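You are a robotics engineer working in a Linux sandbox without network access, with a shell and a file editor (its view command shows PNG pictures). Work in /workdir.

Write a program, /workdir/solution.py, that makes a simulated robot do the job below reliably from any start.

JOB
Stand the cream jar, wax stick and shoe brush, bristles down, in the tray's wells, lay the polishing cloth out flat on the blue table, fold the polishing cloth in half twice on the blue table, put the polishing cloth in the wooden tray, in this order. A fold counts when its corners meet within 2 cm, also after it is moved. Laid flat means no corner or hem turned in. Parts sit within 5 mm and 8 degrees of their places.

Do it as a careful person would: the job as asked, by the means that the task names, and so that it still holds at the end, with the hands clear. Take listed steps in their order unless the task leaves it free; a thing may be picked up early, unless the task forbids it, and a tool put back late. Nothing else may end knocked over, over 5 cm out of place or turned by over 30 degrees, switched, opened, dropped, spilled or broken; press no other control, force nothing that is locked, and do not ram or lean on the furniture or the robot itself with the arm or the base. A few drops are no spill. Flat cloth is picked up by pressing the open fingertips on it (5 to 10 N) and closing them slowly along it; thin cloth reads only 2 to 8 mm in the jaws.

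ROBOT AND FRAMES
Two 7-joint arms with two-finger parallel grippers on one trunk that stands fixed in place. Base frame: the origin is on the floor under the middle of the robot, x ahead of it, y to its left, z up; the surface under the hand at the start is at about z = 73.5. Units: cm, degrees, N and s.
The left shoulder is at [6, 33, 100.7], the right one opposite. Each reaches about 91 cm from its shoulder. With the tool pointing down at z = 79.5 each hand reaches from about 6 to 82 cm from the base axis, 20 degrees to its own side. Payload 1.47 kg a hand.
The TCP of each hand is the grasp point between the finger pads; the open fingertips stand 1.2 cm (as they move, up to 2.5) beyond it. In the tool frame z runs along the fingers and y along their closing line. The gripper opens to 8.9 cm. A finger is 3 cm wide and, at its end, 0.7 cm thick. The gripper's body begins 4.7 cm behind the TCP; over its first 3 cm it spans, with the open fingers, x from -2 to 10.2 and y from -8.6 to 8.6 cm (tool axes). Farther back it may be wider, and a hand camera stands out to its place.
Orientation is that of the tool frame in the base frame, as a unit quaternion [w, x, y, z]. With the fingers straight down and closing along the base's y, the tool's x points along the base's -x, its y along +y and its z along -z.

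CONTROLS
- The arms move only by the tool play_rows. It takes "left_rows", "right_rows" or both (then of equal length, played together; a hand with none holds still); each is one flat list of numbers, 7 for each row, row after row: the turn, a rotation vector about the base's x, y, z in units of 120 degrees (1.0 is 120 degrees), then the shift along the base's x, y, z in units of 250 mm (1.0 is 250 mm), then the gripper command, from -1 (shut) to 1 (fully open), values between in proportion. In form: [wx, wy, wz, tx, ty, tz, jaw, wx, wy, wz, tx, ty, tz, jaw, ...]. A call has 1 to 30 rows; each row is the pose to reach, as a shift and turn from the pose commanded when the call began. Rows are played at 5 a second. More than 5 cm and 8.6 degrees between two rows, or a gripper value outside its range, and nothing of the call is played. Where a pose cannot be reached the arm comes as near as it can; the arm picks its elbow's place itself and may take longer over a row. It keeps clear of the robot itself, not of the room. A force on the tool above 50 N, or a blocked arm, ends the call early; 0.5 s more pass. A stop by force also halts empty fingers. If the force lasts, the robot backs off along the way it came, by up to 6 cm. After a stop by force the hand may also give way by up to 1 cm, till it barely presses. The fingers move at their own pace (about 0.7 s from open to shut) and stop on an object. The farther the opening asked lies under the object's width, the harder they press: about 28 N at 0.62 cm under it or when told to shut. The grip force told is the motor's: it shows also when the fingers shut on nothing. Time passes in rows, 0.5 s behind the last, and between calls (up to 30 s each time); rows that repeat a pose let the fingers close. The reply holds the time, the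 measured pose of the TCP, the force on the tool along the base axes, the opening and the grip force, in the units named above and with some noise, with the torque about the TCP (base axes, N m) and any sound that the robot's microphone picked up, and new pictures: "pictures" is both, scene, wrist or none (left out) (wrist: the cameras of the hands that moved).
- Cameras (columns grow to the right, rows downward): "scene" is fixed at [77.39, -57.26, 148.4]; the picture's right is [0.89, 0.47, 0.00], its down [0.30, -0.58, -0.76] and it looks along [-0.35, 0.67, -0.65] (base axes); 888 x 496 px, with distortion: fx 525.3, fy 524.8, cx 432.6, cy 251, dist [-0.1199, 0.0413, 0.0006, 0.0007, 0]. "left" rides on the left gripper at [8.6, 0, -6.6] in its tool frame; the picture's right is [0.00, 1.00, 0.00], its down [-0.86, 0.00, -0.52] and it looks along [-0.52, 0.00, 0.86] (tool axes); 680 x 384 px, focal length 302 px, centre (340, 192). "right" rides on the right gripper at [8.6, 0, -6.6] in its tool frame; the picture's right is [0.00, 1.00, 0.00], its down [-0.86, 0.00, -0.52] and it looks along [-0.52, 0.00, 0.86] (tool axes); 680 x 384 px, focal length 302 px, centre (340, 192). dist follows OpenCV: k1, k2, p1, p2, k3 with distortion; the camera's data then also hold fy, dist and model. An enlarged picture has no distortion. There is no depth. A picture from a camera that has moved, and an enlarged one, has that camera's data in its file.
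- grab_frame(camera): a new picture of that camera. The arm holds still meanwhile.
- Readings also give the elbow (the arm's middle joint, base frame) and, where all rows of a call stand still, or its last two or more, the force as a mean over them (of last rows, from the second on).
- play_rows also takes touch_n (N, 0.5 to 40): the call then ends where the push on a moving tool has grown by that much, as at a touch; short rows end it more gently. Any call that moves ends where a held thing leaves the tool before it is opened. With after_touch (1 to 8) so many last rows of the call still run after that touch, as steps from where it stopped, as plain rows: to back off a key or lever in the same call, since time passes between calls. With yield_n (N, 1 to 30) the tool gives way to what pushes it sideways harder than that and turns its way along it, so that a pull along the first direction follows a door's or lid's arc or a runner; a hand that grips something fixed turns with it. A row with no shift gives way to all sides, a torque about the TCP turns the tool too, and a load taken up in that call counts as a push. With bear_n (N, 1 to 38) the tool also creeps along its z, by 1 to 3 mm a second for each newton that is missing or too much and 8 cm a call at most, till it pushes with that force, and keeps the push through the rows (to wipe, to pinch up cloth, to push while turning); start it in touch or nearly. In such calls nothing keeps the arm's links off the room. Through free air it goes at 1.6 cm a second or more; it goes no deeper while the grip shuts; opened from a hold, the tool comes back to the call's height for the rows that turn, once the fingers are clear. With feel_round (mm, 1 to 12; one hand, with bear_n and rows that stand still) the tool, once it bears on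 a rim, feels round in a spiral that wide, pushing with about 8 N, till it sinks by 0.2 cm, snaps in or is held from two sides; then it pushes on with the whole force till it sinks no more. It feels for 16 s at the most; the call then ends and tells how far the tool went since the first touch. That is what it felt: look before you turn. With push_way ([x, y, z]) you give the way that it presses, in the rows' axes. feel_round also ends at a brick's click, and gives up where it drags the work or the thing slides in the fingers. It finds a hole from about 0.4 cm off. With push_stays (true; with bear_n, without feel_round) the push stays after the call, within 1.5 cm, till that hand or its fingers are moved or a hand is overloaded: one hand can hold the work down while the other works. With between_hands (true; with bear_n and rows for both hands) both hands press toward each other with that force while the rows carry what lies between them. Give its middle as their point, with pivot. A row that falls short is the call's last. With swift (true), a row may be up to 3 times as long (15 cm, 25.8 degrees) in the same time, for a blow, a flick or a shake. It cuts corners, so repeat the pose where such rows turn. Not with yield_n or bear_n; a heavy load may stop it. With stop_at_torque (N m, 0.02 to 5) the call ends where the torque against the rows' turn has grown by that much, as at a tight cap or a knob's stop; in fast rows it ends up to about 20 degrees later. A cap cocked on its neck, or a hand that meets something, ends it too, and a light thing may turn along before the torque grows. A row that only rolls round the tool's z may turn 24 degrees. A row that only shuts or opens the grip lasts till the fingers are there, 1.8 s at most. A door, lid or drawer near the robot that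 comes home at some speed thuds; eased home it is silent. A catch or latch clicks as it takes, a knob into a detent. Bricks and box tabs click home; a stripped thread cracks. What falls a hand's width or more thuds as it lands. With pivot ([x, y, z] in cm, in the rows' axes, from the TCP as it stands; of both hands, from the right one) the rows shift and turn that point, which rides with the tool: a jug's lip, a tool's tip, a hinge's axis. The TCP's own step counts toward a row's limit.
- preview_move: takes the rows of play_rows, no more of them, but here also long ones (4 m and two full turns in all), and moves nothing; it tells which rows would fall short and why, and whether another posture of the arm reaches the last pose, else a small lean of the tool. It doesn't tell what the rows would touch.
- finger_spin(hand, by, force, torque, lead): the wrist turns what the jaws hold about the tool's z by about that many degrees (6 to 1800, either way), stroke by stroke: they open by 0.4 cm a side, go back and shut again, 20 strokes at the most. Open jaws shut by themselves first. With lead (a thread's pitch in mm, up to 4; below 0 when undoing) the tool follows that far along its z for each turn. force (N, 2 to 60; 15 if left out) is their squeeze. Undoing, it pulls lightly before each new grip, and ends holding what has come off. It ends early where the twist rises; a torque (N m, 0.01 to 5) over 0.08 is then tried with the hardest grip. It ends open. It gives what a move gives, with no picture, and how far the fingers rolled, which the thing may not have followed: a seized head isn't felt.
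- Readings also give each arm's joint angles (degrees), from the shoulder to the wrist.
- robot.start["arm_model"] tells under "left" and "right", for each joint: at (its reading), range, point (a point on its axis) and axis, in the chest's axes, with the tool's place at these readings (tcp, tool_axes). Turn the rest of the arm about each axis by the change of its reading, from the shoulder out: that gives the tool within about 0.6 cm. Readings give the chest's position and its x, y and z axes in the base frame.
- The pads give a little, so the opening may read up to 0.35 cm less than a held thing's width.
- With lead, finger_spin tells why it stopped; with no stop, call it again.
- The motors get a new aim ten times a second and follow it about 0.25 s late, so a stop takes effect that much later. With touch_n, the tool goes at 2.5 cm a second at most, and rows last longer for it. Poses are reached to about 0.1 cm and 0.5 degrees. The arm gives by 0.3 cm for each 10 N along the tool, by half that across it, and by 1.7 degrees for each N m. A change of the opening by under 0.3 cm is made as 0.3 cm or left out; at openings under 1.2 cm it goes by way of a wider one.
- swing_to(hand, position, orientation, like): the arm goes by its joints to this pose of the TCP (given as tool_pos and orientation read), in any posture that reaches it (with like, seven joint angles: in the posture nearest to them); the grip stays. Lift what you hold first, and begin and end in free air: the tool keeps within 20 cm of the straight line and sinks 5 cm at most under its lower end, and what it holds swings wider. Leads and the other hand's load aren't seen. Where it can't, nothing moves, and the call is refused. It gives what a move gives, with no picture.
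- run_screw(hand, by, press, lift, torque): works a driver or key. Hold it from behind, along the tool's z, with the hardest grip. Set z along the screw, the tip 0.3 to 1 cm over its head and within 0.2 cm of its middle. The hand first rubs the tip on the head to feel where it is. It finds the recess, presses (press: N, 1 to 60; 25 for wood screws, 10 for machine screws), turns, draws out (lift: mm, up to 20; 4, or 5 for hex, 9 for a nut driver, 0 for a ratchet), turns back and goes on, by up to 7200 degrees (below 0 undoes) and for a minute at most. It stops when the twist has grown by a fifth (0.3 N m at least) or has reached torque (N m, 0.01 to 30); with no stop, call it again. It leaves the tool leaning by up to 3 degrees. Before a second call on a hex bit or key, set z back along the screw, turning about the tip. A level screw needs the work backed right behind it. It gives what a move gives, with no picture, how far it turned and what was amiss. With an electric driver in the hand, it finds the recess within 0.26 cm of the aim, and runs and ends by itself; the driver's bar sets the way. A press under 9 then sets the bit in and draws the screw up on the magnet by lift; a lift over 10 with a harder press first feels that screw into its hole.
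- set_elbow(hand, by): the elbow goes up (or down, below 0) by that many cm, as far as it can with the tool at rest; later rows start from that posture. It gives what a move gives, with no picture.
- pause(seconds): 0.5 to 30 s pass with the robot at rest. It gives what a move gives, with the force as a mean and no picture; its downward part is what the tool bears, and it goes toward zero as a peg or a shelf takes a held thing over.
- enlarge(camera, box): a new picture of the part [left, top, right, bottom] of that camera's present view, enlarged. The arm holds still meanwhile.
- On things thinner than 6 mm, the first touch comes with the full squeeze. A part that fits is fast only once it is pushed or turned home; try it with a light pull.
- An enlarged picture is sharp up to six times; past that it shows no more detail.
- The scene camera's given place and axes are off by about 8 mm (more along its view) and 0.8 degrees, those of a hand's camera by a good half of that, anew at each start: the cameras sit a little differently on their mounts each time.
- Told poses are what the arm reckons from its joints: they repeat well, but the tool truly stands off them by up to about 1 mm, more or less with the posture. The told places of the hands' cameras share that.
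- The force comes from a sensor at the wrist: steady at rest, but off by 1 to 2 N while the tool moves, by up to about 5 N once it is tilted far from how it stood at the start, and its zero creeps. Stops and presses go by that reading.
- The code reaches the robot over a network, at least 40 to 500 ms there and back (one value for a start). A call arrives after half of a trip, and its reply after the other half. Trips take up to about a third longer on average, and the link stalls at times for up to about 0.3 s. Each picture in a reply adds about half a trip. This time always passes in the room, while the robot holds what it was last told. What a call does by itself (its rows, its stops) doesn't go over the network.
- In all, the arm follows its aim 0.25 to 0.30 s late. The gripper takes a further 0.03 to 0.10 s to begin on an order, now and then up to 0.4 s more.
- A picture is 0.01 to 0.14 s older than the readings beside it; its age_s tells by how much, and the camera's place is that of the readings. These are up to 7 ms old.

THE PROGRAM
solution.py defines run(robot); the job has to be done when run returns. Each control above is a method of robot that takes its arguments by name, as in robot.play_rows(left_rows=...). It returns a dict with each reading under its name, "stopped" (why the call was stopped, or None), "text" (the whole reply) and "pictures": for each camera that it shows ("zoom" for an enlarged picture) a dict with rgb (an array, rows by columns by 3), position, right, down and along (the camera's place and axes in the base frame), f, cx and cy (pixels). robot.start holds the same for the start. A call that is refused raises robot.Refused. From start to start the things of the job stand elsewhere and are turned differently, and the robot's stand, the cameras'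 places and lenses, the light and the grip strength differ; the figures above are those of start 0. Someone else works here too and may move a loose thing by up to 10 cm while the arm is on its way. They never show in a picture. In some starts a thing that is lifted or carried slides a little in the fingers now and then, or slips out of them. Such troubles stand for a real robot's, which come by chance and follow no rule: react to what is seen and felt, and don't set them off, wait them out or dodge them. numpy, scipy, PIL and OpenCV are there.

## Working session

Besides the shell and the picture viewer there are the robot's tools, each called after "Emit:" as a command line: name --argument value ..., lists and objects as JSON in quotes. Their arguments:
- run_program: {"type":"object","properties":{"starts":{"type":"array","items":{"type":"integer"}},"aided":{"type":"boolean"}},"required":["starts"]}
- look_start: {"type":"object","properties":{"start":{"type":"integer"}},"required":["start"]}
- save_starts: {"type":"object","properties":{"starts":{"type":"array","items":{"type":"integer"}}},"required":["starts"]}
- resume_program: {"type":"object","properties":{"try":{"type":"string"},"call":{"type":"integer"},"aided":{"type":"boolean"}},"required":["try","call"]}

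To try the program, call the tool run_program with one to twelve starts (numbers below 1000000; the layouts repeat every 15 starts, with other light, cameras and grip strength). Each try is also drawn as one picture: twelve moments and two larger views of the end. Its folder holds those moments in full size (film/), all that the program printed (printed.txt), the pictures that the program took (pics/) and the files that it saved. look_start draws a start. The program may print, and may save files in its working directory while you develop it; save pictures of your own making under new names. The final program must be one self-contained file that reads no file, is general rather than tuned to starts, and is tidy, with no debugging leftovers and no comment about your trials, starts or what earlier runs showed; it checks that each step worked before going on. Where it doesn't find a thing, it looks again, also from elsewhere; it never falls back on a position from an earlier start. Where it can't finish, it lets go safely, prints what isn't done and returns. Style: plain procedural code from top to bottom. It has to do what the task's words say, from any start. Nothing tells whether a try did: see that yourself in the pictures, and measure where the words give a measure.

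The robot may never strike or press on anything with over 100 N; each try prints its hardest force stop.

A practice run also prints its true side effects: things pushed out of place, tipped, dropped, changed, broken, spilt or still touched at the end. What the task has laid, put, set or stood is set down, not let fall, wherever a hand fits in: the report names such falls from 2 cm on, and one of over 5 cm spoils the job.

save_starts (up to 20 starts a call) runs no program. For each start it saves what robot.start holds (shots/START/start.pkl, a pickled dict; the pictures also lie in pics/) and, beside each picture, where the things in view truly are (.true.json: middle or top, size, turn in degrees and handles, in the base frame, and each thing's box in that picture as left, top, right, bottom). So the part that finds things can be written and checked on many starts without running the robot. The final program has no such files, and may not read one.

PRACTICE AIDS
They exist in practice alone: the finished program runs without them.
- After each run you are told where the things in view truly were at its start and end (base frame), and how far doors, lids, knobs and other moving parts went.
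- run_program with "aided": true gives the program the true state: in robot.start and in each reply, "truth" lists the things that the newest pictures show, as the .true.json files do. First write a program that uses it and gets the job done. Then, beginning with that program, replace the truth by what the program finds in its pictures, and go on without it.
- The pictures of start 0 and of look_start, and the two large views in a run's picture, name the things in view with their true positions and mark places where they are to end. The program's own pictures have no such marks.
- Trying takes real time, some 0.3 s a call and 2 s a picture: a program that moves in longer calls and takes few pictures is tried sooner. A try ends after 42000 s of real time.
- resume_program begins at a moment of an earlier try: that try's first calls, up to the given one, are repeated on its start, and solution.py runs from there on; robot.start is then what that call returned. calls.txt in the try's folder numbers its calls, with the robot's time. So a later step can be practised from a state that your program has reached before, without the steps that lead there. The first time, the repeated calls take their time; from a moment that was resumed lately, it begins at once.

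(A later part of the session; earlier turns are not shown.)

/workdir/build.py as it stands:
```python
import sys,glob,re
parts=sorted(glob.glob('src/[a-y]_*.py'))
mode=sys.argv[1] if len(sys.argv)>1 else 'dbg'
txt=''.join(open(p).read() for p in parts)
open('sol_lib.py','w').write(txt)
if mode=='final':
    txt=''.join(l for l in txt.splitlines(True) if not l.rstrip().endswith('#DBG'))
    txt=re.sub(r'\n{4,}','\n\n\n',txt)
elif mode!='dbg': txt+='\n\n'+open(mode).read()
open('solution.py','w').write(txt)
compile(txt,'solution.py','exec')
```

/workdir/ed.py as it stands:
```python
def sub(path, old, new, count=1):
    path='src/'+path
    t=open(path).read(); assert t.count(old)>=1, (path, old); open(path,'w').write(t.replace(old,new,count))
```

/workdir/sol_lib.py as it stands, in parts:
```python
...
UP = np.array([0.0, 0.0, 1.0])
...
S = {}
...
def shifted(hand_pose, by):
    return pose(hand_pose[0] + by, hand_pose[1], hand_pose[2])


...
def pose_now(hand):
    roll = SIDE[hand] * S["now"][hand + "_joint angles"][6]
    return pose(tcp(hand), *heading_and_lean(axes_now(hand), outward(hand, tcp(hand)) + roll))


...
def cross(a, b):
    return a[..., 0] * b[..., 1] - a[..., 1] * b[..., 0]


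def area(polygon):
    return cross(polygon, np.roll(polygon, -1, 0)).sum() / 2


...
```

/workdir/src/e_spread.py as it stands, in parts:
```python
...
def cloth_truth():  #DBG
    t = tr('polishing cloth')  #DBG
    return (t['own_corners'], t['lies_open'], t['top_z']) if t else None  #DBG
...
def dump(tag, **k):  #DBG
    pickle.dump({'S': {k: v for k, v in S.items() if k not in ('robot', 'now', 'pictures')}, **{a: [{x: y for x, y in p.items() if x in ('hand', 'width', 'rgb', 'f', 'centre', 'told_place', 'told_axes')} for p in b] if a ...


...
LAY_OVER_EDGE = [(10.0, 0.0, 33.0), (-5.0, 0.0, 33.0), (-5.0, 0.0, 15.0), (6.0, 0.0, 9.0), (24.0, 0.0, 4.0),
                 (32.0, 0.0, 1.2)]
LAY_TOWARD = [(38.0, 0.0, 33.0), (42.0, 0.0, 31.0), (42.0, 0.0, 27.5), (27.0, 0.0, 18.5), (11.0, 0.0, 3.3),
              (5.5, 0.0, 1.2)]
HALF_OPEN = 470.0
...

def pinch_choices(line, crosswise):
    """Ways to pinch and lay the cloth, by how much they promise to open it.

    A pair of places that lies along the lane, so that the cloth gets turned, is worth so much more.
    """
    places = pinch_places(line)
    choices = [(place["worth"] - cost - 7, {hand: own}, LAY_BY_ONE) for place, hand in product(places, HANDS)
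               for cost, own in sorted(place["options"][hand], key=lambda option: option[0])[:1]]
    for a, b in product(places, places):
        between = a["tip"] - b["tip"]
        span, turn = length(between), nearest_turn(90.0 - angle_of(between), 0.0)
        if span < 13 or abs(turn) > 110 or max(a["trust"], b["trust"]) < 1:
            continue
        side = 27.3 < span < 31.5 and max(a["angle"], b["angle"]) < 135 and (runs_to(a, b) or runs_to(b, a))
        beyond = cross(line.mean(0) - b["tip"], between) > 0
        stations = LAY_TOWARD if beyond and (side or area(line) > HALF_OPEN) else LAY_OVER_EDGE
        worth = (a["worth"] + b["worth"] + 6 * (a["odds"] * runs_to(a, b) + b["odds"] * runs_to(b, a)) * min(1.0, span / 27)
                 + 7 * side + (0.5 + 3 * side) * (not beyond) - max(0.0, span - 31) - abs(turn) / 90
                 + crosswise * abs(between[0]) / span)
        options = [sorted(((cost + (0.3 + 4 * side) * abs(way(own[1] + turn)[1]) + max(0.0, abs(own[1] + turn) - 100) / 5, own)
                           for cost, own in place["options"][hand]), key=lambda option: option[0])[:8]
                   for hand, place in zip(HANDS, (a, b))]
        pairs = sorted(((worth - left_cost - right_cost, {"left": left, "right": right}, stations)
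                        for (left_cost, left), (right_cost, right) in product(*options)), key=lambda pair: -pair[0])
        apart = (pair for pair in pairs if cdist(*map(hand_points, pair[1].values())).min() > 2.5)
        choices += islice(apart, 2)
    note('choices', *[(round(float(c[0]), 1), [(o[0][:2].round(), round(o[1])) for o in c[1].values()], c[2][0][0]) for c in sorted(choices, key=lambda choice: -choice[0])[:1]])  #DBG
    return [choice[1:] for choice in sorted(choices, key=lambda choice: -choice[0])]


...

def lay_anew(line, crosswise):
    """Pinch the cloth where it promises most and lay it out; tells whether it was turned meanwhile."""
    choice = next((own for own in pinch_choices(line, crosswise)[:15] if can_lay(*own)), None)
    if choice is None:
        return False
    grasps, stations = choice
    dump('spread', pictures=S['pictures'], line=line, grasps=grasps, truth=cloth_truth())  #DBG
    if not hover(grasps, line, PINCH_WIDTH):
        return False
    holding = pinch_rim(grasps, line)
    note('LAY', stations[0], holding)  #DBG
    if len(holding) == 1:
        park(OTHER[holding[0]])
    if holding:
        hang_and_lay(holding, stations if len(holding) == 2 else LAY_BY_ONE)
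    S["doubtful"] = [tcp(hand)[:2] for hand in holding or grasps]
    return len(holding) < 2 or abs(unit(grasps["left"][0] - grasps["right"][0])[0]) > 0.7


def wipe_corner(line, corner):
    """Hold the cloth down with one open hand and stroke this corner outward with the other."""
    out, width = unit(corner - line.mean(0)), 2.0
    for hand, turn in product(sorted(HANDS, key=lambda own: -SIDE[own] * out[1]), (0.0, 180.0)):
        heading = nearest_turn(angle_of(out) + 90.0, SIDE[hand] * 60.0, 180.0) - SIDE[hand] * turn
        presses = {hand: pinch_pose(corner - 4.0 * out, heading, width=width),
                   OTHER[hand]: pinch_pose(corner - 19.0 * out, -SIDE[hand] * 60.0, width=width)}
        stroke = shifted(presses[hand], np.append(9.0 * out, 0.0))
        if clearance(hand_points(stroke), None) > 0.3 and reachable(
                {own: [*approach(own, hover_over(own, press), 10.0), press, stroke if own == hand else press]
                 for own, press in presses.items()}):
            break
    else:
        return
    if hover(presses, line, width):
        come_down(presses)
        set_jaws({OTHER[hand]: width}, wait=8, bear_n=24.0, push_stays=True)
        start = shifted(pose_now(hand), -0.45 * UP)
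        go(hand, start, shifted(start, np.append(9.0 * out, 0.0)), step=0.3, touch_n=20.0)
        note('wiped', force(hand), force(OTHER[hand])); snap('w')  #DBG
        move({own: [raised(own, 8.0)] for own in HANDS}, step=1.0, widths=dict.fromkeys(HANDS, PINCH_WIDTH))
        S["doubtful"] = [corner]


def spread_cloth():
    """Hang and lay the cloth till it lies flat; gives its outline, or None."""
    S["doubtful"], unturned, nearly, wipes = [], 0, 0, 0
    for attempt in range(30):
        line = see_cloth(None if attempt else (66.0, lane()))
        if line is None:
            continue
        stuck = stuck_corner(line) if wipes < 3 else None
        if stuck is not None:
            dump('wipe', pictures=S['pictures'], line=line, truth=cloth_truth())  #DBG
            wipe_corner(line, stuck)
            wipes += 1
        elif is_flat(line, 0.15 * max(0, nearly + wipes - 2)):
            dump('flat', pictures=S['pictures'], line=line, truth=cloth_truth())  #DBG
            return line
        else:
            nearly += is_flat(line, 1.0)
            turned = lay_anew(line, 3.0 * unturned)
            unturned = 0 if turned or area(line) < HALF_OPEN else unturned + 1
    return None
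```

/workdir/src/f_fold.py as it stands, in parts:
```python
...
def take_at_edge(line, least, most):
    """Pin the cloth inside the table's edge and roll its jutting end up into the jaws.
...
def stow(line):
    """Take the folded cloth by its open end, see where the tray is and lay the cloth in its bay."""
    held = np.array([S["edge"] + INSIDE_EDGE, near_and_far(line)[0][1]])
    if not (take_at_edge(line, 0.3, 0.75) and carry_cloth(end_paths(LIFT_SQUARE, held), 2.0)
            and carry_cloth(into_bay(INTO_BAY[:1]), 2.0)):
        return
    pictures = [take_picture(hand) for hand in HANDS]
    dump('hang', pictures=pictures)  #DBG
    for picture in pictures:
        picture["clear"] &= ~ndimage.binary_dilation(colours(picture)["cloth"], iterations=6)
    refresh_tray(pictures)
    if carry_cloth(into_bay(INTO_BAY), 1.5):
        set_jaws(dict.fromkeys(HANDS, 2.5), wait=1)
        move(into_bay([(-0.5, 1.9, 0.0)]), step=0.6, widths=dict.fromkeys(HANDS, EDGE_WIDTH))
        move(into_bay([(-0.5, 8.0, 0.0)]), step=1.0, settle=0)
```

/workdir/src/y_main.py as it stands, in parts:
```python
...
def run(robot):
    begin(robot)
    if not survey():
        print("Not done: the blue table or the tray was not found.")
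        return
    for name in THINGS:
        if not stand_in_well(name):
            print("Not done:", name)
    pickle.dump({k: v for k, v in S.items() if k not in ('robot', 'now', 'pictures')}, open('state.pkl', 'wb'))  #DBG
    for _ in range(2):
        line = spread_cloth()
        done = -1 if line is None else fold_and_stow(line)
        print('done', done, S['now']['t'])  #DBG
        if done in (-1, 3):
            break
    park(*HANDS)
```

```bash
cd /workdir && cat xl3.py xl4.py lg.sh t_d.py t_e.py t_f.py v3.py cu.py; ls runs; nproc; free -g; df -h /workdir
```

```text
def edgeshot(hand, tag):
    c = np.array([339.5, 191.5]) + np.array([0, 302 * np.tan(np.arctan2(7.0, 8.4) - np.radians(31)) * 1.0])
    r = S['robot'].enlarge(camera=hand, box=[int(c[0]-170), int(c[1]-60), int(c[0]+170), int(c[1]+130)])
    im = (255 * (r['pictures']['zoom']['rgb'][:, :, ::-1] / 255.) ** 0.6).astype(np.uint8)
    cv2.imwrite('cu_%03d_%s.png' % (S['calls'], '%s_%.2f_%.0f_f%.0f' % (tag, opening(hand), S['now'][hand + '_grip_force'], force(hand)[2])), im)

def to_edge():
    for _ in range(3):
        line = see_cloth(); note(dists())
        if lies_at_edge(line): break
        slide_to_edge(line)
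    return line

def sweep(tips, forward, ahead=4.5, height=1.1):
    set_jaws(dict.fromkeys(HANDS, 2.5), wait=1); edgeshot('right', 'open')
    move(laying_paths([(-ahead, height, 0.0)], tips, forward, HANDS_APART, facing(forward)), step=0.6, settle=0); edgeshot('right', 'swept')
    move(laying_paths([(-ahead, 7.0, 0.0)], tips, forward, HANDS_APART, facing(forward)), step=2.0, settle=0)
    move(laying_paths([(-ahead, 12.0, 0.0)], tips, forward, HANDS_APART + 10, facing(forward)), step=3.0, settle=0)

def variants(line, pitch, V):
    near, far = near_and_far(line); bite = S["edge"] + INSIDE_EDGE - near[0]; note('bite', bite)
    if not take_at_edge(line, pitch): return
    edgeshot('right', 'l'); lean = np.array([0.0, -pitch])
    lift = [(-0.5, 5.0, 0.0), (0.0, 12.5, 0.0), (-4.5, 12.5, 0.0)]
    for i, v in enumerate(V):
        if i: carry_cloth(laying_paths(V[i-1][::-1], goal, turn, HANDS_APART, facing(turn), lean), 2.0)
        carry_cloth(laying_paths(lift[min(i, 1):], np.array([S["edge"], near[1]]), 0.0, HANDS_APART, facing(), lean), 1.5)
        F, turn = far_end(); goal = F - bite * way(turn); note('goal', goal, turn)
        P = laying_paths(v, goal, turn, HANDS_APART, facing(turn), lean)
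        carry_cloth({h: p[:3] for h, p in P.items()}, 1.5); edgeshot('right', 'm%d' % i)
        carry_cloth({h: p[3:] for h, p in P.items()}, 1.0); edgeshot('right', 'e%d' % i)
    note('arms', *[(S['now'][h + '_joint angles'], S['now'][h + '_elbow']) for h in HANDS])
    sweep(goal, turn)
    line = see_cloth(); is_folded(line, 2)

def scoop(line, bite=3.0, w=4.5, roll=4.0, push=0.35, shots=True):
    near, far = near_and_far(line); forward = angle_of(far - near)
    middle = near + (bite - w / 2) * way(forward)
    grasps = {h: pose(*pinch_pose(middle + SIDE[h] * HANDS_APART / 2 * way(forward + 90), forward + SIDE[h] * 90, width=w)[:2], roll * way(forward)) for h in HANDS}
    hover(grasps, line, w); come_down(grasps)
    S['pinched'] = {h: (w, -SIDE[h]) for h in HANDS}
    if shots:
        edgeshot('right', 'a')
        rub(dict.fromkeys(HANDS, push), np.linspace(w, 2.2, 5)); edgeshot('right', 'b')
        rub(dict.fromkeys(HANDS, 0), np.linspace(2.2, 1.3, 3)); edgeshot('right', 'c')
        rub(dict.fromkeys(HANDS, 0), np.linspace(1.3, 0, 3)); edgeshot('right', 'd')
    else: rub(dict.fromkeys(HANDS, push), np.linspace(w, 0, 10))
    note('closed', *[(opening(h), force(h)) for h in grasps])
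    move({hand: [shifted(pose_now(hand), 1.5 * UP)] for hand in HANDS}, step=0.5, settle=2)
    snap('lifted'); note(dists()); edgeshot('right', 'l'); edgeshot('left', 'll')
    return near + bite * way(forward), forward

def rest_of_stow(held, forward):
    carry_cloth(end_paths(LIFT_CREASE, held, forward), 2.0); edgeshot('right', 'h'); edgeshot('left', 'hl')
    carry_cloth(into_bay(INTO_BAY[:1]), 2.0)
    carry_cloth(into_bay(INTO_BAY), 1.5); edgeshot('right', 'e')
    draw_off(S["tray"][2] + 180.0, EDGE_WIDTH, 1.5, 2.5)
    line = see_cloth(); note(is_stowed(line))
def closeup(hand, xy, tag):
    travel({hand: reaching(hand, *view_pose(xy, 14.0, 0.0, 10.0))}, {hand: FULL_OPEN})
    p = take_picture(hand)
    c = project(p, at_height(xy, 0.2))
    r = S['robot'].enlarge(camera=hand, box=[int(c[0]-90), int(c[1]-70), int(c[0]+90), int(c[1]+70)])
    cv2.imwrite('cu_%03d_%s.png' % (S['calls'], tag), r['pictures']['zoom']['rgb'][:, :, ::-1])
    snap(tag)
def tipshot(hand, tag):
    c = np.array([339.5, 191.5]) + np.array([0, 302 * np.tan(np.arctan2(7.0, 8.4) - np.radians(31)) * 1.0])
    r = S['robot'].enlarge(camera=hand, box=[int(c[0]-150), int(c[1]-140), int(c[0]+150), int(c[1]+50)])
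    im = (255 * (r['pictures']['zoom']['rgb'][:, :, ::-1] / 255.) ** 0.6).astype(np.uint8)
    cv2.imwrite('cu_%03d_%s.png' % (S['calls'], tag), im)
def wipe(corner, out, inside, n, turn=0.0, pin=25.0):
    grasps = {'left': pinch_pose(corner - inside * out, angle_of(out) + turn, width=0.0), 'right': pinch_pose(corner - 18 * out, angle_of(out) - 135, width=0.0)}
    travel({h: hover_over(h, g) for h, g in grasps.items()}, {'left': 0.0, 'right': 3.0}, height=10.0)
    come_down(grasps)
    set_jaws({'right': 3.0}, wait=8, bear_n=pin, push_stays=True)
    set_jaws({'left': 0.0}, wait=6, bear_n=n)
    go('left', shifted(pose_now('left'), np.append(7.0 * out, 0)), step=0.4)
    note('F', force('left'), force('right')); tipshot('left', 'k')
    for k in range(3):
        play({'left': [[0, 0, 0, 0, 0, z / 25, -1] for z in np.linspace(0, 0.4, 12)]})
        note('F', force('left'), force('right'), tcp('left')); snap('p'); tipshot('left', 'k')
    move({own: [raised(own, 8.0)] for own in HANDS}, step=2.0, settle=0); park('right'); snap('r')
    closeup('left', np.array(cloth_truth()[0][1][:2]), 'n%.0f' % n)
#!/bin/bash
sed 's/array//g; s/np.float64//g; s/[()]//g; s/  */ /g; s/\[ /[/g; s/ ,/,/g' runs/$1/log.txt | cut -c1-${2:-260}
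from t_cl import *
import pickle,os
SZ=int(os.environ.get("SZ",190)); NC=int(os.environ.get("NC",10))
def loadd(f):
    d=pickle.load(open(f,'rb')); S.update(d['S'])
    P=[prepare({'rgb':p['rgb'],'f':p['f'],'cx':p['centre'][0]+.5,'cy':p['centre'][1]+.5,'position':p['told_place'],'right':p['told_axes'][0],'down':p['told_axes'][1],'along':p['told_axes'][2]},p['hand'],p['width']) for p in d['pictures']]
    return d,P
if __name__=='__main__':
    ims=[];lab=[]
    for run in sys.argv[1:]:
        for f in sorted(glob.glob(f'runs/{run}/d*.pkl')):
            d,P=loadd(f); line=d.get('line')
            if line is None: continue
            ims.append(draw(P,line,outline_corners(line),d['truth'][0] if d.get('truth') else None,span=42,size=SZ,marks=[g[0] for g in (d.get('grasps') or {}).values()])); lab.append(f[14:-11]+' %.0f %s'%(area(line),d['truth'][1] if d.get('truth') else ''))
        while len(ims)%NC: ims.append(np.zeros((SZ,SZ,3),'u1')); lab.append('')
    mont(ims,NC,'tmp/a.png',1,lab)
from t_d import *
ims=[];lab=[]
for a in sys.argv[1:]:
    run,lo,hi=a.split(':')
    for f in sorted(glob.glob(f'runs/{run}/d*.pkl'))[int(lo):int(hi)]:
        d,P=loadd(f); line=d.get('line')
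        if line is None: continue
        ims.append(draw(P,line,outline_corners(line),d['truth'][0] if d.get('truth') else None,span=38,size=SZ,marks=[g[0] for g in (d.get('grasps') or {}).values()])); lab.append(f[14:-4]+' %.0f'%(area(line)))
mont(ims,NC,'tmp/a.png',1,lab)
from t_d import *
ims=[];lab=[]
for a in sys.argv[1:]:
    run,k,n=a.split(':')
    for f in sorted(glob.glob(f'runs/{run}/d*.pkl'))[:int(n)]:
        d,P=loadd(f); line=d.get('line')
        if line is None or not d.get('truth'): continue
        T=d['truth'][0]; c=np.array(T[int(k)])
        best=max(P,key=lambda p: in_view(p,c)-0.01*length(p['told_place']-c))
        ims.append(draw([best],None,(),T,centre=c[:2],span=11,size=SZ,marks=[g[0] for g in (d.get('grasps') or {}).values()])); lab.append(f[14:-11]+' z%.1f'%(c[2]-73.5))
mont(ims,NC,'tmp/a.png',1,lab)
import sys,glob
from t_d import *
ims=[]
for f in sorted(glob.glob(f'runs/{sys.argv[1]}/d*_see.pkl')):
    d,P=loadd(f); line=d['line']; c=line.mean(0)
    for p in P:
        g=map_points(c-17*(1 if area(line)>300 else .6),c+17*(1 if area(line)>300 else .6),0.1*(1 if area(line)>300 else .6),0.3)
        im=sample(p['rgb'],project(p,g))[::-1,::-1,::-1]
        ims.append(cv2.resize((255*(im/255)**.7).astype('u1'),(340,340)))
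mont(ims[2:],4,'tmp/a.png',1)
import cv2,glob,sys,numpy as np
from mont import mont
fs=sorted(glob.glob('runs/%s/cu_*'%sys.argv[1]))
mont([cv2.resize(cv2.imread(f),None,fx=0.55,fy=0.55,interpolation=cv2.INTER_AREA) for f in fs],min(int(sys.argv[2]) if len(sys.argv)>2 else 5,len(fs)),'tmp/a.png',1,[f.split('cu_')[1][:-4] for f in fs])
002_start0
003_start13
004_start11
004_start13
004_start9
005_start1
005_start3
005_start6
005_start8
007_start0
007_start1
007_start3
007_start6
008_start12
008_start14
008_start18
008_start2
008_start21
008_start4
008_start8
008_start9
009_start0
009_start12
009_start14
009_start3
009_start8
010_start8
011_start8
012_start8
013_start8
014_start8
015_start8
016_start0
016_start1
016_start3
016_start5
016_start7
016_start8
017_start7
018_start0
018_start13
018_start3
018_start4
018_start5
018_start8
019_start5
020_start0
020_start13
020_start2
020_start3
020_start4
020_start5
020_start7
020_start8
021_start0
022_start0
023_start0
024_start0
025_start0
026_start5
027_start5
028_start5
029_start5
030_start5
031_start5
032_start5
033_start5
034_start5
035_start5
036_start5
037_start5
038_start5
039_start5
040_start5
041_start5
042_start5
043_start5
044_start5
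045_start5
046_start5
047_start5
048_start5
049_start5
050_start5
051_start5
052_start5
053_start0
054_start0
055_start0
056_start0
057_start0
058_start0
059_start0
060_start0
061_start0
2
               total        used        free      shared  buff/cache   available
Mem:               3           0           3           0           0           3
Swap:              0           0           0
Filesystem      Size  Used Avail Use% Mounted on
/dev/vda        252G  2.3G   79G   3% /
```

```bash
cd /workdir && ./lg.sh 053_start0 230 | head -12; ./lg.sh 061_start0 230 | head -8; cat t_cl.py mont.py
```

```text
[484/0 #3] LOOK [[37.4, 3.8, 73.6], [65.4, 2.9, 73.6], [67.5, -25.0, 73.6], [38.5, -25.7, 73.6]], 0.98, 74.5
[484/0 #3] near edge 34.6 0
[484/0 #3] flat? 1.0 859.52 [29.91 29.92 29.43 29.13] 0.78 1.11 [0.76 0.27 0.44 1.18]
[488/4 #5] bare 0.0
[496/16 #8] touched [0.01, 0.05, 0.34], 0.5 [-0.05, -0.01, 0.13], 0.6
[503/45 #10] wiped [-2.1 -2.3 4.7] [-2.7 -0.4 18.3]
[508/52 #14] LOOK [[39.5, 4.8, 73.6], [65.8, 3.6, 73.6], [68.6, -22.9, 73.6], [39.3, -24.7, 73.6]], 0.92, 74.9
[508/52 #14] near edge 34.12 115
[508/52 #14] choices 22.9, [[41., 1.], 5, [41., -21.], 4], 38.0
[512/54 #16] bare 0.0
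[519/64 #19] touched [-0.01, 0.02, 0.3 ], 0.6 [0.09, 0., 0.24], 0.9
[522/72 #20] closed 0.39, 2.6, 7.3 0.27, 6.2, 8.5
[483/0 #3] LOOK [[37.4, 3.8, 73.6], [65.4, 2.9, 73.6], [67.5, -25.0, 73.6], [38.5, -25.7, 73.6]], 0.98, 74.5
[483/0 #3] near edge 34.11 116
[483/0 #3] flat? 1.0 859.94 [29.49 29.45 29.11 29.17] 0.68 0.94 [0.28 0.22 0.43 1.01]
[483/0 #3] [65.4 2.9] [66.05 3.15]
[486/4 #5] snap before [[37.4, 3.8, 73.6], [65.4, 2.9, 73.6], [67.5, -25.0, 73.6], [38.5, -25.7, 73.6]], 0.98, 74.5 [62.12, 2.97, 78.2 ], 8.89 [48.05, -24.02, 103.42], 8.89
[486/5 #5] preview left hand would fall short: row 4, 5 row 4: the arm would meet the other arm; short by 3.3 cm and 34.0 degrees; another posture of the arm reaches th
[491/8 #7] bare 0.0
[498/21 #10] touched [0.08, 0., 0.3 ], 0.4 [0.01, 0.02, 0.21], 0.3
from t_ov import *
import glob,sys,re
def draw(P,line,corners=(),true=None,centre=None,span=44,size=400,marks=()):
    c=np.array(centre if centre is not None else (line.min(0)+line.max(0))/2);k=size/span
    g=map_points(c-span/2,c+span/2-1e-6,1/k,0.2)[::-1,::-1]
    im=sample(P[0]['rgb'],project(P[0],g))[:,:,::-1].astype('u1').copy()
    px=lambda p:tuple(np.round([(c[1]+span/2-p[1])*k-1,(c[0]+span/2-p[0])*k-1]).astype(int))
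    if line is not None: cv2.polylines(im,[np.array([px(p) for p in line])],True,(0,0,255),1)
    for q in corners:
        cv2.circle(im,px(q['tip']),3,(255,0,0),-1);cv2.putText(im,'%.0f:%.1f'%(q['angle'],q['likeness']),px(q['tip']),0,0.4,(255,255,255),1)
    for i,t in enumerate(true or []): cv2.circle(im,px(t),6,(0,200,0) if t[2]<74.3 else (255,0,255),1)
    for m in marks: cv2.drawMarker(im,px(m),(0,0,0),0,10,2)
    return im
if __name__=='__main__':
  ims=[];lab=[]
  for run in sorted(glob.glob('runs/00[78]_*'))[:12]:
    run=run[5:];state(run);T=dev.truth(int(run.split('start')[1]))
    fs=sorted(glob.glob(f'runs/{run}/pics/*_[lr]*.png'))[-2:][::-1];P=[pic(run,f.split('/')[-1][:-4],8.89) for f in fs]
    line=cloth_outline(P);ims.append(draw(P,line,outline_corners(line),T['polishing cloth']['own_corners'],span=34,size=380));lab.append(run)
  mont(ims,4,'tmp/a.png',1,lab)
import sys,cv2,numpy as np
def mont(files,cols,out,scale=1.0,labels=None):
    ims=[cv2.imread(f) if isinstance(f,str) else f for f in files]
    ims=[cv2.resize(i,None,fx=scale,fy=scale,interpolation=cv2.INTER_AREA) for i in ims]
    h=max(i.shape[0] for i in ims); w=max(i.shape[1] for i in ims)
    rows=(len(ims)+cols-1)//cols
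    M=np.zeros((rows*h,cols*w,3),np.uint8)
    for k,i in enumerate(ims):
        r,c=divmod(k,cols); M[r*h:r*h+i.shape[0],c*w:c*w+i.shape[1]]=i
        l=labels[k] if labels else (files[k][-28:] if isinstance(files[k],str) else str(k))
        cv2.putText(M,l,(c*w+3,r*h+14),0,0.45,(0,0,0),3);cv2.putText(M,l,(c*w+3,r*h+14),0,0.45,(0,255,0),1)
    cv2.imwrite(out,M)
if __name__=='__main__':
    mont(sys.argv[4:],int(sys.argv[2]),sys.argv[1],float(sys.argv[3]))
```

```bash
cd /workdir && mkdir -p old/src061 && cp src/* old/src061/ && python3 - <<'E'
from ed import sub
sub('e_spread.py','''def pinch_choices(line, crosswise):
    """Ways to pinch and lay the cloth, by how much they promise to open it.
''','''def pinch_choices(line, crosswise, flip):
    """Ways to pinch and lay the cloth, or only those that flip it over, by how much they promise to open it.
''')
sub('e_spread.py','''        if span < 13 or abs(turn) > 110 or max(a["trust"], b["trust"]) < 1:
            continue
''','''        beyond = cross(line.mean(0) - b["tip"], between) > 0
        if span < 13 or abs(turn) > 110 or max(a["trust"], b["trust"]) < 1 or flip and not beyond:
            continue
''')
sub('e_spread.py','''        beyond = cross(line.mean(0) - b["tip"], between) > 0
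        stations = LAY_TOWARD if beyond and (side or area(line) > HALF_OPEN) else LAY_OVER_EDGE
''','''        stations = LAY_TOWARD if beyond and not flip and (side or area(line) > HALF_OPEN) else LAY_OVER_EDGE
''')
sub('e_spread.py','def lay_anew(line, crosswise):','def lay_anew(line, crosswise, flip=False):')
sub('e_spread.py','pinch_choices(line, crosswise)[:15]','pinch_choices(line, crosswise, flip)[:15]')
sub('e_spread.py','''    S["doubtful"], unturned, nearly, wipes = [], 0, 0, 0
''','''    S["doubtful"], unturned, nearly, wipes, wiped = [], 0, 0, 0, False
''')
sub('e_spread.py','''        if stuck is not None:
            dump('wipe', pictures=S['pictures'], line=line, truth=cloth_truth())  #DBG
            wipe_corner(line, stuck)
            wipes += 1
''','''        if stuck is not None and wiped:
            S["doubtful"], wiped = [stuck], False
            lay_anew(line, 0.0, flip=True)
        elif stuck is not None:
            dump('wipe', pictures=S['pictures'], line=line, truth=cloth_truth())  #DBG
            wipe_corner(line, stuck)
            wipes, wiped = wipes + 1, True
''')
sub('e_spread.py','start = shifted(pose_now(hand), -0.45 * UP)','start = shifted(pose_now(hand), -0.4 * UP)')
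sub('f_fold.py','take_at_edge(line, 0.3, 0.75)','take_at_edge(line, 0.375, 0.75)')
sub('y_main.py','for _ in range(2):\n        line = spread_cloth()','for _ in range(1):\n        line = spread_cloth()')
E
python3 build.py
```

```text
(no output)
```

Emit:
run_program --starts '[15,16,17,18,19,20,21,22,23,24,25,29]' --aided true

```text
start 15: the program ran to its end; ended at 552 s after 243 calls; force stops 0; side effects: none; picture: runs/062_start15/film.png
truly, at the start (base frame, cm): shoe brush middle [71.0, 24.0, 75.2], turned -90.0 degrees; cream jar middle [75.2, 15.1, 75.5], turned -47.0 degrees; wax stick middle [76.1, 22.1, 76.4], turned -179.0 degrees; polishing cloth middle [77.2, -7.7, 75.4], its own corners [[71.5, 2.2, 73.6], [76.1, -6.4, 73.6], [88.1, -13.0, 70.6], [70.2, -8.4, 73.8]], 25% lying open; blue table top [59.0, 0.5, 73.5], turned 0.0 degrees; wooden tray top [48.5, 20.0, 74.1], turned -90.0 degrees; small punch middle [39.8, 40.0, 76.5], turned -90.0 degrees; small punch middle [44.2, 40.0, 76.5], turned -90.0 degrees; small punch middle [35.4, 40.0, 76.5], turned -90.0 degrees; wooden tray middle [52.0, 20.0, 74.8], turned -90.0 degrees; medium punch middle [48.6, 40.0, 76.5], turned -90.0 degrees; ninth strap end middle [58.6, -38.8, 82.3], turned to 125.0 degrees (shut 0.0, open 125.0); medium punch middle [37.6, 44.0, 76.5], turned -90.0 degrees; large punch middle [42.0, 44.0, 76.5], turned -90.0 degrees; medium punch middle [46.4, 44.0, 76.5], turned -90.0 degrees; first strap end middle [62.2, -38.3, 82.2], turned to 125.0 degrees (shut 0.0, open 125.0)
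truly, at the end (base frame, cm): shoe brush middle [61.8, 24.9, 75.8], turned -90.0 degrees; cream jar middle [61.7, 16.9, 76.1], turned -135.0 degrees; wax stick middle [61.8, 12.2, 77.0], turned 92.0 degrees; polishing cloth middle [49.3, 20.1, 74.5], its own corners [[42.3, 27.0, 74.9], [42.2, 27.1, 74.6], [42.4, 27.2, 74.4], [42.5, 27.1, 74.2]], 25% lying open; blue table top [59.0, 0.5, 73.5], turned 0.0 degrees; wooden tray top [48.5, 20.0, 74.1], turned -90.0 degrees; small punch middle [35.4, 40.0, 76.5], turned -90.0 degrees; small punch middle [39.8, 40.0, 76.5], turned -90.0 degrees; medium punch middle [37.6, 44.0, 76.5], turned -90.0 degrees; medium punch middle [33.2, 44.0, 76.5], turned -90.0 degrees; small punch middle [44.2, 40.0, 76.5], turned -90.0 degrees; large punch middle [42.0, 44.0, 76.5], turned -90.0 degrees; medium punch middle [46.4, 44.0, 76.5], turned -90.0 degrees; medium punch middle [48.6, 40.0, 76.5], turned -90.0 degrees; small punch middle [50.8, 44.0, 76.5], turned -90.0 degrees; punch rack middle [42.0, 42.0, 74.6], turned -90.0 degrees
truly, parts that move: ninth strap end turns from 0 (shut) to 125 (open) degrees: 125 at the start, 125 to 125 on the way, 125 at the end; first strap end turns from 0 (shut) to 125 (open) degrees: 125 at the start, 125 to 125 on the way, 125 at the end; second strap end turns from 0 (shut) to 125 (open) degrees: 125 at the start, 125 to 125 on the way, 125 at the end; eighth strap end turns from 0 (shut) to 125 (open) degrees: 125 at the start, 125 to 125 on the way, 125 at the end; fourth strap end turns from 0 (shut) to 125 (open) degrees: 125 at the start, 125 to 125 on the way, 125 at the end; fifth strap end turns from 0 (shut) to 125 (open) degrees: 125 at the start, 125 to 125 on the way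, 125 at the end; seventh strap end turns from 0 (shut) to 125 (open) degrees: 125 at the start, 125 to 125 on the way, 125 at the end; sixth strap end turns from 0 (shut) to 125 (open) degrees: 125 at the start, 125 to 125 on the way, 125 at the end
done 3 547.4

start 16: the program ran to its end; ended at 559 s after 258 calls; force stops 0; side effects: none; picture: runs/062_start16/film.png
truly, at the start (base frame, cm): shoe brush middle [75.9, 37.6, 75.2], turned 32.0 degrees; cream jar middle [76.0, 16.3, 75.5], turned 49.0 degrees; wax stick middle [66.1, -6.2, 76.4], turned -87.0 degrees; polishing cloth middle [73.0, -2.6, 75.9], its own corners [[70.3, 7.6, 73.6], [71.5, -3.2, 73.6], [82.5, -8.7, 75.2], [67.8, -1.5, 73.6]], 18% lying open; blue table top [59.0, 5.5, 73.5], turned 0.0 degrees; wooden tray top [48.5, 25.0, 74.1], turned -90.0 degrees; guide plate middle [29.0, 64.5, 75.3], turned -90.0 degrees; top plate middle [37.2, 64.5, 75.8], turned -90.0 degrees; rib rest middle [29.0, 64.5, 74.1], turned -90.0 degrees; medium punch middle [33.2, 49.0, 76.5], turned -90.0 degrees; medium punch middle [37.6, 49.0, 76.5], turned -90.0 degrees; large punch middle [42.0, 49.0, 76.5], turned -90.0 degrees; small punch middle [35.4, 45.0, 76.5], turned -90.0 degrees; die base middle [46.5, 64.5, 78.6], turned -90.0 degrees; small punch middle [39.8, 45.0, 76.5], turned -90.0 degrees; medium punch middle [46.4, 49.0, 76.5], turned -90.0 degrees
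truly, at the end (base frame, cm): shoe brush middle [61.8, 29.8, 75.8], turned 90.0 degrees; cream jar middle [61.8, 22.2, 76.1], turned -118.0 degrees; wax stick middle [71.9, -10.4, 74.6], turned 48.0 degrees; polishing cloth middle [48.8, 25.3, 74.6], its own corners [[42.5, 32.5, 75.1], [42.3, 31.8, 74.4], [42.1, 32.3, 74.7], [41.1, 32.1, 75.0]], 26% lying open; blue table top [59.0, 5.5, 73.5], turned 0.0 degrees; wooden tray top [48.5, 25.0, 74.1], turned -90.0 degrees; small punch middle [35.4, 45.0, 76.5], turned -90.0 degrees; small punch middle [39.8, 45.0, 76.5], turned -90.0 degrees; medium punch middle [37.6, 49.0, 76.5], turned -90.0 degrees; small punch middle [44.2, 45.0, 76.5], turned -90.0 degrees; medium punch middle [33.2, 49.0, 76.5], turned -90.0 degrees; large punch middle [42.0, 49.0, 76.5], turned -90.0 degrees; medium punch middle [46.4, 49.0, 76.5], turned -90.0 degrees; medium punch middle [48.6, 45.0, 76.5], turned -90.0 degrees; punch rack middle [42.0, 47.0, 74.6], turned -90.0 degrees; small punch middle [50.8, 49.0, 76.5], turned -90.0 degrees
truly, parts that move: ninth strap end turns from 0 (shut) to 125 (open) degrees: 125 at the start, 125 to 125 on the way, 125 at the end; first strap end turns from 0 (shut) to 125 (open) degrees: 125 at the start, 125 to 125 on the way, 125 at the end; eighth strap end turns from 0 (shut) to 125 (open) degrees: 125 at the start, 125 to 125 on the way, 125 at the end; second strap end turns from 0 (shut) to 125 (open) degrees: 125 at the start, 125 to 125 on the way, 125 at the end; third strap end turns from 0 (shut) to 125 (open) degrees: 125 at the start, 125 to 125 on the way, 125 at the end; seventh strap end turns from 0 (shut) to 125 (open) degrees: 125 at the start, 125 to 125 on the way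, 125 at the end; sixth strap end turns from 0 (shut) to 125 (open) degrees: 125 at the start, 125 to 125 on the way, 125 at the end; fourth strap end turns from 0 (shut) to 125 (open) degrees: 125 at the start, 125 to 125 on the way, 125 at the end
Not done: wax stick
done 3 554.5

start 17: the program ran to its end; ended at 507 s after 254 calls; force stops 0; side effects: none; picture: runs/062_start17/film.png
truly, at the start (base frame, cm): shoe brush middle [65.9, 1.7, 75.2], turned 147.0 degrees; cream jar middle [70.6, 29.3, 75.5], turned 35.0 degrees; wax stick middle [69.6, 22.3, 76.4], turned -26.0 degrees; polishing cloth middle [81.1, -12.8, 75.2], its own corners [[78.6, -1.9, 73.6], [81.9, -11.7, 73.6], [87.3, -21.4, 68.1], [73.6, -14.4, 73.6]], 19% lying open; blue table top [59.0, 0.5, 73.5], turned 0.0 degrees; wooden tray top [48.5, 20.0, 74.1], turned -90.0 degrees; top plate middle [37.2, 59.5, 75.8], turned -90.0 degrees; guide plate middle [29.0, 59.5, 75.3], turned -90.0 degrees; rib rest middle [29.0, 59.5, 74.1], turned -90.0 degrees; medium punch middle [33.2, 44.0, 76.5], turned -90.0 degrees; die base middle [46.5, 59.5, 78.6], turned -90.0 degrees; medium punch middle [37.6, 44.0, 76.5], turned -90.0 degrees; large punch middle [42.0, 44.0, 76.5], turned -90.0 degrees; small punch middle [35.4, 40.0, 76.5], turned -90.0 degrees; medium punch middle [46.4, 44.0, 76.5], turned -90.0 degrees; small punch middle [39.8, 40.0, 76.5], turned -90.0 degrees
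truly, at the end (base frame, cm): shoe brush middle [61.8, 24.8, 75.8], turned -90.0 degrees; cream jar middle [61.7, 16.9, 76.1], turned -54.0 degrees; wax stick middle [61.8, 12.2, 77.0], turned -116.0 degrees; polishing cloth middle [49.1, 20.3, 74.5], its own corners [[42.4, 27.4, 75.0], [42.3, 27.2, 74.8], [42.2, 27.2, 74.7], [42.1, 27.0, 74.2]], 25% lying open; blue table top [59.0, 0.5, 73.5], turned 0.0 degrees; wooden tray top [48.5, 20.0, 74.1], turned -90.0 degrees; small punch middle [35.4, 40.0, 76.5], turned -90.0 degrees; small punch middle [39.8, 40.0, 76.5], turned -90.0 degrees; medium punch middle [37.6, 44.0, 76.5], turned -90.0 degrees; medium punch middle [33.2, 44.0, 76.5], turned -90.0 degrees; small punch middle [44.2, 40.0, 76.5], turned -90.0 degrees; large punch middle [42.0, 44.0, 76.5], turned -90.0 degrees; medium punch middle [46.4, 44.0, 76.5], turned -90.0 degrees; medium punch middle [48.6, 40.0, 76.5], turned -90.0 degrees; small punch middle [50.8, 44.0, 76.5], turned -90.0 degrees; punch rack middle [42.0, 42.0, 74.6], turned -90.0 degrees
truly, parts that move: ninth strap end turns from 0 (shut) to 125 (open) degrees: 125 at the start, 125 to 125 on the way, 125 at the end; eighth strap end turns from 0 (shut) to 125 (open) degrees: 125 at the start, 125 to 125 on the way, 125 at the end; fifth strap end turns from 0 (shut) to 125 (open) degrees: 125 at the start, 125 to 125 on the way, 125 at the end; seventh strap end turns from 0 (shut) to 125 (open) degrees: 125 at the start, 125 to 125 on the way, 125 at the end; sixth strap end turns from 0 (shut) to 125 (open) degrees: 125 at the start, 125 to 125 on the way, 125 at the end; first strap end turns from 0 (shut) to 125 (open) degrees: 125 at the start, 125 to 125 on the way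, 125 at the end; second strap end turns from 0 (shut) to 125 (open) degrees: 125 at the start, 125 to 125 on the way, 125 at the end; third strap end turns from 0 (shut) to 125 (open) degrees: 125 at the start, 125 to 125 on the way, 125 at the end
done 3 503.4

start 18: the program ran to its end; ended at 637 s after 275 calls; force stops 0; side effects: none; picture: runs/062_start18/film.png
truly, at the start (base frame, cm): shoe brush middle [75.7, -3.3, 75.2], turned -40.0 degrees; cream jar middle [71.9, -20.2, 75.5], turned 167.0 degrees; wax stick middle [52.4, -11.0, 76.4], turned 103.0 degrees; polishing cloth middle [67.2, -18.1, 75.4], its own corners [[65.7, -7.0, 73.6], [68.6, -16.3, 73.6], [76.6, -29.5, 74.0], [58.5, -17.2, 73.7]], 29% lying open; blue table top [59.0, -9.5, 73.5], turned 0.0 degrees; wooden tray top [48.5, 10.0, 74.1], turned -90.0 degrees; ninth strap end middle [58.6, -48.8, 82.3], turned to 125.0 degrees (shut 0.0, open 125.0); first strap end middle [62.2, -48.3, 82.2], turned to 125.0 degrees (shut 0.0, open 125.0); second strap end middle [64.5, -48.3, 82.2], turned to 125.0 degrees (shut 0.0, open 125.0); eighth strap end middle [58.6, -55.2, 82.3], turned to 125.0 degrees (shut 0.0, open 125.0); third strap end middle [67.0, -48.7, 82.2], turned to 125.0 degrees (shut 0.0, open 125.0); seventh strap end middle [62.9, -55.6, 82.2], turned to 125.0 degrees (shut 0.0, open 125.0); moulded upper middle [61.2, -52.1, 78.1], turned 0.0 degrees; sixth strap end middle [65.4, -55.2, 82.2], turned to 125.0 degrees (shut 0.0, open 125.0); fourth strap end middle [68.9, -51.2, 82.2], turned to 125.0 degrees (shut 0.0, open 125.0); fifth strap end middle [67.5, -53.8, 82.2], turned to 125.0 degrees (shut 0.0, open 125.0)
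truly, at the end (base frame, cm): shoe brush middle [61.7, 14.7, 75.8], turned -90.0 degrees; cream jar middle [61.8, 7.1, 76.1], turned -119.0 degrees; wax stick middle [61.8, 2.1, 77.0], turned 14.0 degrees; polishing cloth middle [46.5, -11.2, 73.7], its own corners [[61.1, -17.8, 73.6], [33.3, -17.1, 72.7], [31.9, -17.8, 73.0], [60.7, -18.2, 74.1]], 48% lying open; blue table top [59.0, -9.5, 73.5], turned 0.0 degrees; wooden tray top [48.5, 10.0, 74.1], turned -90.0 degrees; medium punch middle [37.6, 34.0, 76.5], turned -90.0 degrees; medium punch middle [33.2, 34.0, 76.5], turned -90.0 degrees; large punch middle [42.0, 34.0, 76.5], turned -90.0 degrees; small punch middle [35.4, 30.0, 76.5], turned -90.0 degrees; small punch middle [39.8, 30.0, 76.5], turned -90.0 degrees; medium punch middle [46.4, 34.0, 76.5], turned -90.0 degrees; top plate middle [37.2, 49.5, 75.8], turned -90.0 degrees; small punch middle [44.2, 30.0, 76.5], turned -90.0 degrees; guide plate middle [29.0, 49.5, 75.3], turned -90.0 degrees; small punch middle [50.8, 34.0, 76.5], turned -90.0 degrees
truly, parts that move: ninth strap end turns from 0 (shut) to 125 (open) degrees: 125 at the start, 125 to 125 on the way, 125 at the end; first strap end turns from 0 (shut) to 125 (open) degrees: 125 at the start, 125 to 125 on the way, 125 at the end; second strap end turns from 0 (shut) to 125 (open) degrees: 125 at the start, 125 to 125 on the way, 125 at the end; eighth strap end turns from 0 (shut) to 125 (open) degrees: 125 at the start, 125 to 125 on the way, 125 at the end; third strap end turns from 0 (shut) to 125 (open) degrees: 125 at the start, 125 to 125 on the way, 125 at the end; seventh strap end turns from 0 (shut) to 125 (open) degrees: 125 at the start, 125 to 125 on the way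, 125 at the end; sixth strap end turns from 0 (shut) to 125 (open) degrees: 125 at the start, 125 to 125 on the way, 125 at the end; fourth strap end turns from 0 (shut) to 125 (open) degrees: 125 at the start, 125 to 125 on the way, 125 at the end
done 1 633.0

start 19: the program ran to its end; ended at 704 s after 321 calls; force stops 0; side effects: none; picture: runs/062_start19/film.png
truly, at the start (base frame, cm): shoe brush middle [74.9, 19.0, 75.2], turned 50.0 degrees; cream jar middle [66.7, 6.1, 75.5], turned 164.0 degrees; wax stick middle [69.4, 30.2, 76.4], turned -64.0 degrees; polishing cloth middle [76.6, -6.1, 75.2], its own corners [[73.5, 3.8, 73.6], [76.9, -4.7, 73.6], [86.9, -15.0, 73.4], [70.6, -2.5, 73.8]], 20% lying open; blue table top [59.0, 5.5, 73.5], turned 0.0 degrees; wooden tray top [48.5, 25.0, 74.1], turned -90.0 degrees; small punch middle [44.2, 45.0, 76.5], turned -90.0 degrees; medium punch middle [48.6, 45.0, 76.5], turned -90.0 degrees; wooden tray middle [52.0, 25.0, 74.8], turned -90.0 degrees; small punch middle [39.8, 45.0, 76.5], turned -90.0 degrees; small punch middle [50.8, 49.0, 76.5], turned -90.0 degrees; medium punch middle [46.4, 49.0, 76.5], turned -90.0 degrees; large punch middle [42.0, 49.0, 76.5], turned -90.0 degrees; medium punch middle [37.6, 49.0, 76.5], turned -90.0 degrees; punch rack middle [42.0, 47.0, 74.6], turned -90.0 degrees; ninth strap end middle [58.6, -33.8, 82.3], turned to 125.0 degrees (shut 0.0, open 125.0)
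truly, at the end (base frame, cm): shoe brush middle [61.8, 29.8, 75.8], turned -90.0 degrees; cream jar middle [61.8, 22.0, 76.1], turned 75.0 degrees; wax stick middle [61.8, 17.1, 77.0], turned -154.0 degrees; polishing cloth middle [48.8, 25.3, 74.6], its own corners [[41.1, 32.6, 74.4], [42.6, 32.6, 74.8], [42.1, 31.5, 74.2], [42.2, 32.3, 74.2]], 26% lying open; blue table top [59.0, 5.5, 73.5], turned 0.0 degrees; wooden tray top [48.5, 25.0, 74.1], turned -90.0 degrees; small punch middle [35.4, 45.0, 76.5], turned -90.0 degrees; small punch middle [39.8, 45.0, 76.5], turned -90.0 degrees; medium punch middle [37.6, 49.0, 76.5], turned -90.0 degrees; small punch middle [44.2, 45.0, 76.5], turned -90.0 degrees; medium punch middle [33.2, 49.0, 76.5], turned -90.0 degrees; large punch middle [42.0, 49.0, 76.5], turned -90.0 degrees; medium punch middle [46.4, 49.0, 76.5], turned -90.0 degrees; medium punch middle [48.6, 45.0, 76.5], turned -90.0 degrees; punch rack middle [42.0, 47.0, 74.6], turned -90.0 degrees; small punch middle [50.8, 49.0, 76.5], turned -90.0 degrees
truly, parts that move: ninth strap end turns from 0 (shut) to 125 (open) degrees: 125 at the start, 125 to 125 on the way, 125 at the end; first strap end turns from 0 (shut) to 125 (open) degrees: 125 at the start, 125 to 125 on the way, 125 at the end; eighth strap end turns from 0 (shut) to 125 (open) degrees: 125 at the start, 125 to 125 on the way, 125 at the end; second strap end turns from 0 (shut) to 125 (open) degrees: 125 at the start, 125 to 125 on the way, 125 at the end; third strap end turns from 0 (shut) to 125 (open) degrees: 125 at the start, 125 to 125 on the way, 125 at the end; seventh strap end turns from 0 (shut) to 125 (open) degrees: 125 at the start, 125 to 125 on the way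, 125 at the end; sixth strap end turns from 0 (shut) to 125 (open) degrees: 125 at the start, 125 to 125 on the way, 125 at the end; fourth strap end turns from 0 (shut) to 125 (open) degrees: 125 at the start, 125 to 125 on the way, 125 at the end
done 3 699.1

start 20: the program ran to its end; ended at 578 s after 269 calls; force stops 0; side effects: none; picture: runs/062_start20/film.png
truly, at the start (base frame, cm): shoe brush middle [73.2, 22.4, 75.2], turned 158.0 degrees; cream jar middle [67.4, 2.7, 75.5], turned -8.0 degrees; wax stick middle [73.4, 12.5, 76.4], turned -149.0 degrees; polishing cloth middle [78.1, -8.3, 75.5], its own corners [[72.6, 1.1, 73.6], [76.4, -8.7, 73.6], [87.0, -17.2, 69.8], [72.0, -7.4, 73.6]], 24% lying open; blue table top [59.0, 0.5, 73.5], turned 0.0 degrees; wooden tray top [48.5, 20.0, 74.1], turned -90.0 degrees; top plate middle [37.2, 59.5, 75.8], turned -90.0 degrees; guide plate middle [29.0, 59.5, 75.3], turned -90.0 degrees; rib rest middle [29.0, 59.5, 74.1], turned -90.0 degrees; die base middle [46.5, 59.5, 78.6], turned -90.0 degrees; medium punch middle [33.2, 44.0, 76.5], turned -90.0 degrees; medium punch middle [37.6, 44.0, 76.5], turned -90.0 degrees; large punch middle [42.0, 44.0, 76.5], turned -90.0 degrees; small punch middle [35.4, 40.0, 76.5], turned -90.0 degrees; medium punch middle [46.4, 44.0, 76.5], turned -90.0 degrees; small punch middle [39.8, 40.0, 76.5], turned -90.0 degrees
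truly, at the end (base frame, cm): shoe brush middle [61.8, 24.5, 75.8], turned 89.0 degrees; cream jar middle [61.8, 16.9, 76.1], turned -98.0 degrees; wax stick middle [61.8, 12.1, 77.0], turned 122.0 degrees; polishing cloth middle [48.7, 20.8, 74.5], its own corners [[41.7, 27.2, 75.6], [41.4, 27.3, 75.0], [41.4, 27.4, 74.2], [42.1, 27.3, 74.2]], 26% lying open; blue table top [59.0, 0.5, 73.5], turned 0.0 degrees; wooden tray top [48.5, 20.0, 74.1], turned -90.0 degrees; small punch middle [35.4, 40.0, 76.5], turned -90.0 degrees; small punch middle [39.8, 40.0, 76.5], turned -90.0 degrees; medium punch middle [37.6, 44.0, 76.5], turned -90.0 degrees; medium punch middle [33.2, 44.0, 76.5], turned -90.0 degrees; small punch middle [44.2, 40.0, 76.5], turned -90.0 degrees; large punch middle [42.0, 44.0, 76.5], turned -90.0 degrees; medium punch middle [46.4, 44.0, 76.5], turned -90.0 degrees; medium punch middle [48.6, 40.0, 76.5], turned -90.0 degrees; small punch middle [50.8, 44.0, 76.5], turned -90.0 degrees; punch rack middle [42.0, 42.0, 74.6], turned -90.0 degrees
truly, parts that move: ninth strap end turns from 0 (shut) to 125 (open) degrees: 125 at the start, 125 to 125 on the way, 125 at the end; first strap end turns from 0 (shut) to 125 (open) degrees: 125 at the start, 125 to 125 on the way, 125 at the end; second strap end turns from 0 (shut) to 125 (open) degrees: 125 at the start, 125 to 125 on the way, 125 at the end; eighth strap end turns from 0 (shut) to 125 (open) degrees: 125 at the start, 125 to 125 on the way, 125 at the end; fourth strap end turns from 0 (shut) to 125 (open) degrees: 125 at the start, 125 to 125 on the way, 125 at the end; fifth strap end turns from 0 (shut) to 125 (open) degrees: 125 at the start, 125 to 125 on the way,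 125 at the end; seventh strap end turns from 0 (shut) to 125 (open) degrees: 125 at the start, 125 to 125 on the way, 125 at the end; sixth strap end turns from 0 (shut) to 125 (open) degrees: 125 at the start, 125 to 125 on the way, 125 at the end
done 3 572.9

start 21: the program ran to its end; ended at 597 s after 291 calls; force stops 0; side effects: none; picture: runs/062_start21/film.png
truly, at the start (base frame, cm): shoe brush middle [70.6, 18.2, 75.2], turned 96.0 degrees; cream jar middle [77.8, 26.6, 75.5], turned 10.0 degrees; wax stick middle [66.6, -8.1, 76.5], turned -152.0 degrees; polishing cloth middle [70.0, -10.6, 75.5], its own corners [[71.4, 2.1, 73.6], [71.2, -10.1, 73.6], [77.7, -22.3, 73.6], [61.8, -7.9, 73.6]], 32% lying open; blue table top [59.0, 0.5, 73.5], turned 0.0 degrees; wooden tray top [48.5, 20.0, 74.1], turned -90.0 degrees; top plate middle [37.2, 59.5, 75.8], turned -90.0 degrees; guide plate middle [29.0, 59.5, 75.3], turned -90.0 degrees; medium punch middle [33.2, 44.0, 76.5], turned -90.0 degrees; medium punch middle [37.6, 44.0, 76.5], turned -90.0 degrees; die base middle [46.5, 59.5, 78.6], turned -90.0 degrees; ninth strap end middle [58.6, -38.8, 82.3], turned to 125.0 degrees (shut 0.0, open 125.0); large punch middle [42.0, 44.0, 76.5], turned -90.0 degrees; small punch middle [35.4, 40.0, 76.5], turned -90.0 degrees; medium punch middle [46.4, 44.0, 76.5], turned -90.0 degrees; small punch middle [39.8, 40.0, 76.5], turned -90.0 degrees
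truly, at the end (base frame, cm): shoe brush middle [61.7, 24.6, 75.8], turned 91.0 degrees; cream jar middle [61.8, 17.0, 76.1], turned -19.0 degrees; wax stick middle [61.6, 12.4, 77.0], turned -106.0 degrees; polishing cloth middle [48.9, 20.6, 74.5], its own corners [[42.0, 26.5, 75.3], [41.3, 26.8, 75.2], [41.8, 27.0, 74.4], [41.7, 27.0, 74.2]], 26% lying open; blue table top [59.0, 0.5, 73.5], turned 0.0 degrees; wooden tray top [48.5, 20.0, 74.1], turned -90.0 degrees; small punch middle [35.4, 40.0, 76.5], turned -90.0 degrees; small punch middle [39.8, 40.0, 76.5], turned -90.0 degrees; medium punch middle [37.6, 44.0, 76.5], turned -90.0 degrees; medium punch middle [33.2, 44.0, 76.5], turned -90.0 degrees; small punch middle [44.2, 40.0, 76.5], turned -90.0 degrees; large punch middle [42.0, 44.0, 76.5], turned -90.0 degrees; medium punch middle [46.4, 44.0, 76.5], turned -90.0 degrees; medium punch middle [48.6, 40.0, 76.5], turned -90.0 degrees; small punch middle [50.8, 44.0, 76.5], turned -90.0 degrees; punch rack middle [42.0, 42.0, 74.6], turned -90.0 degrees
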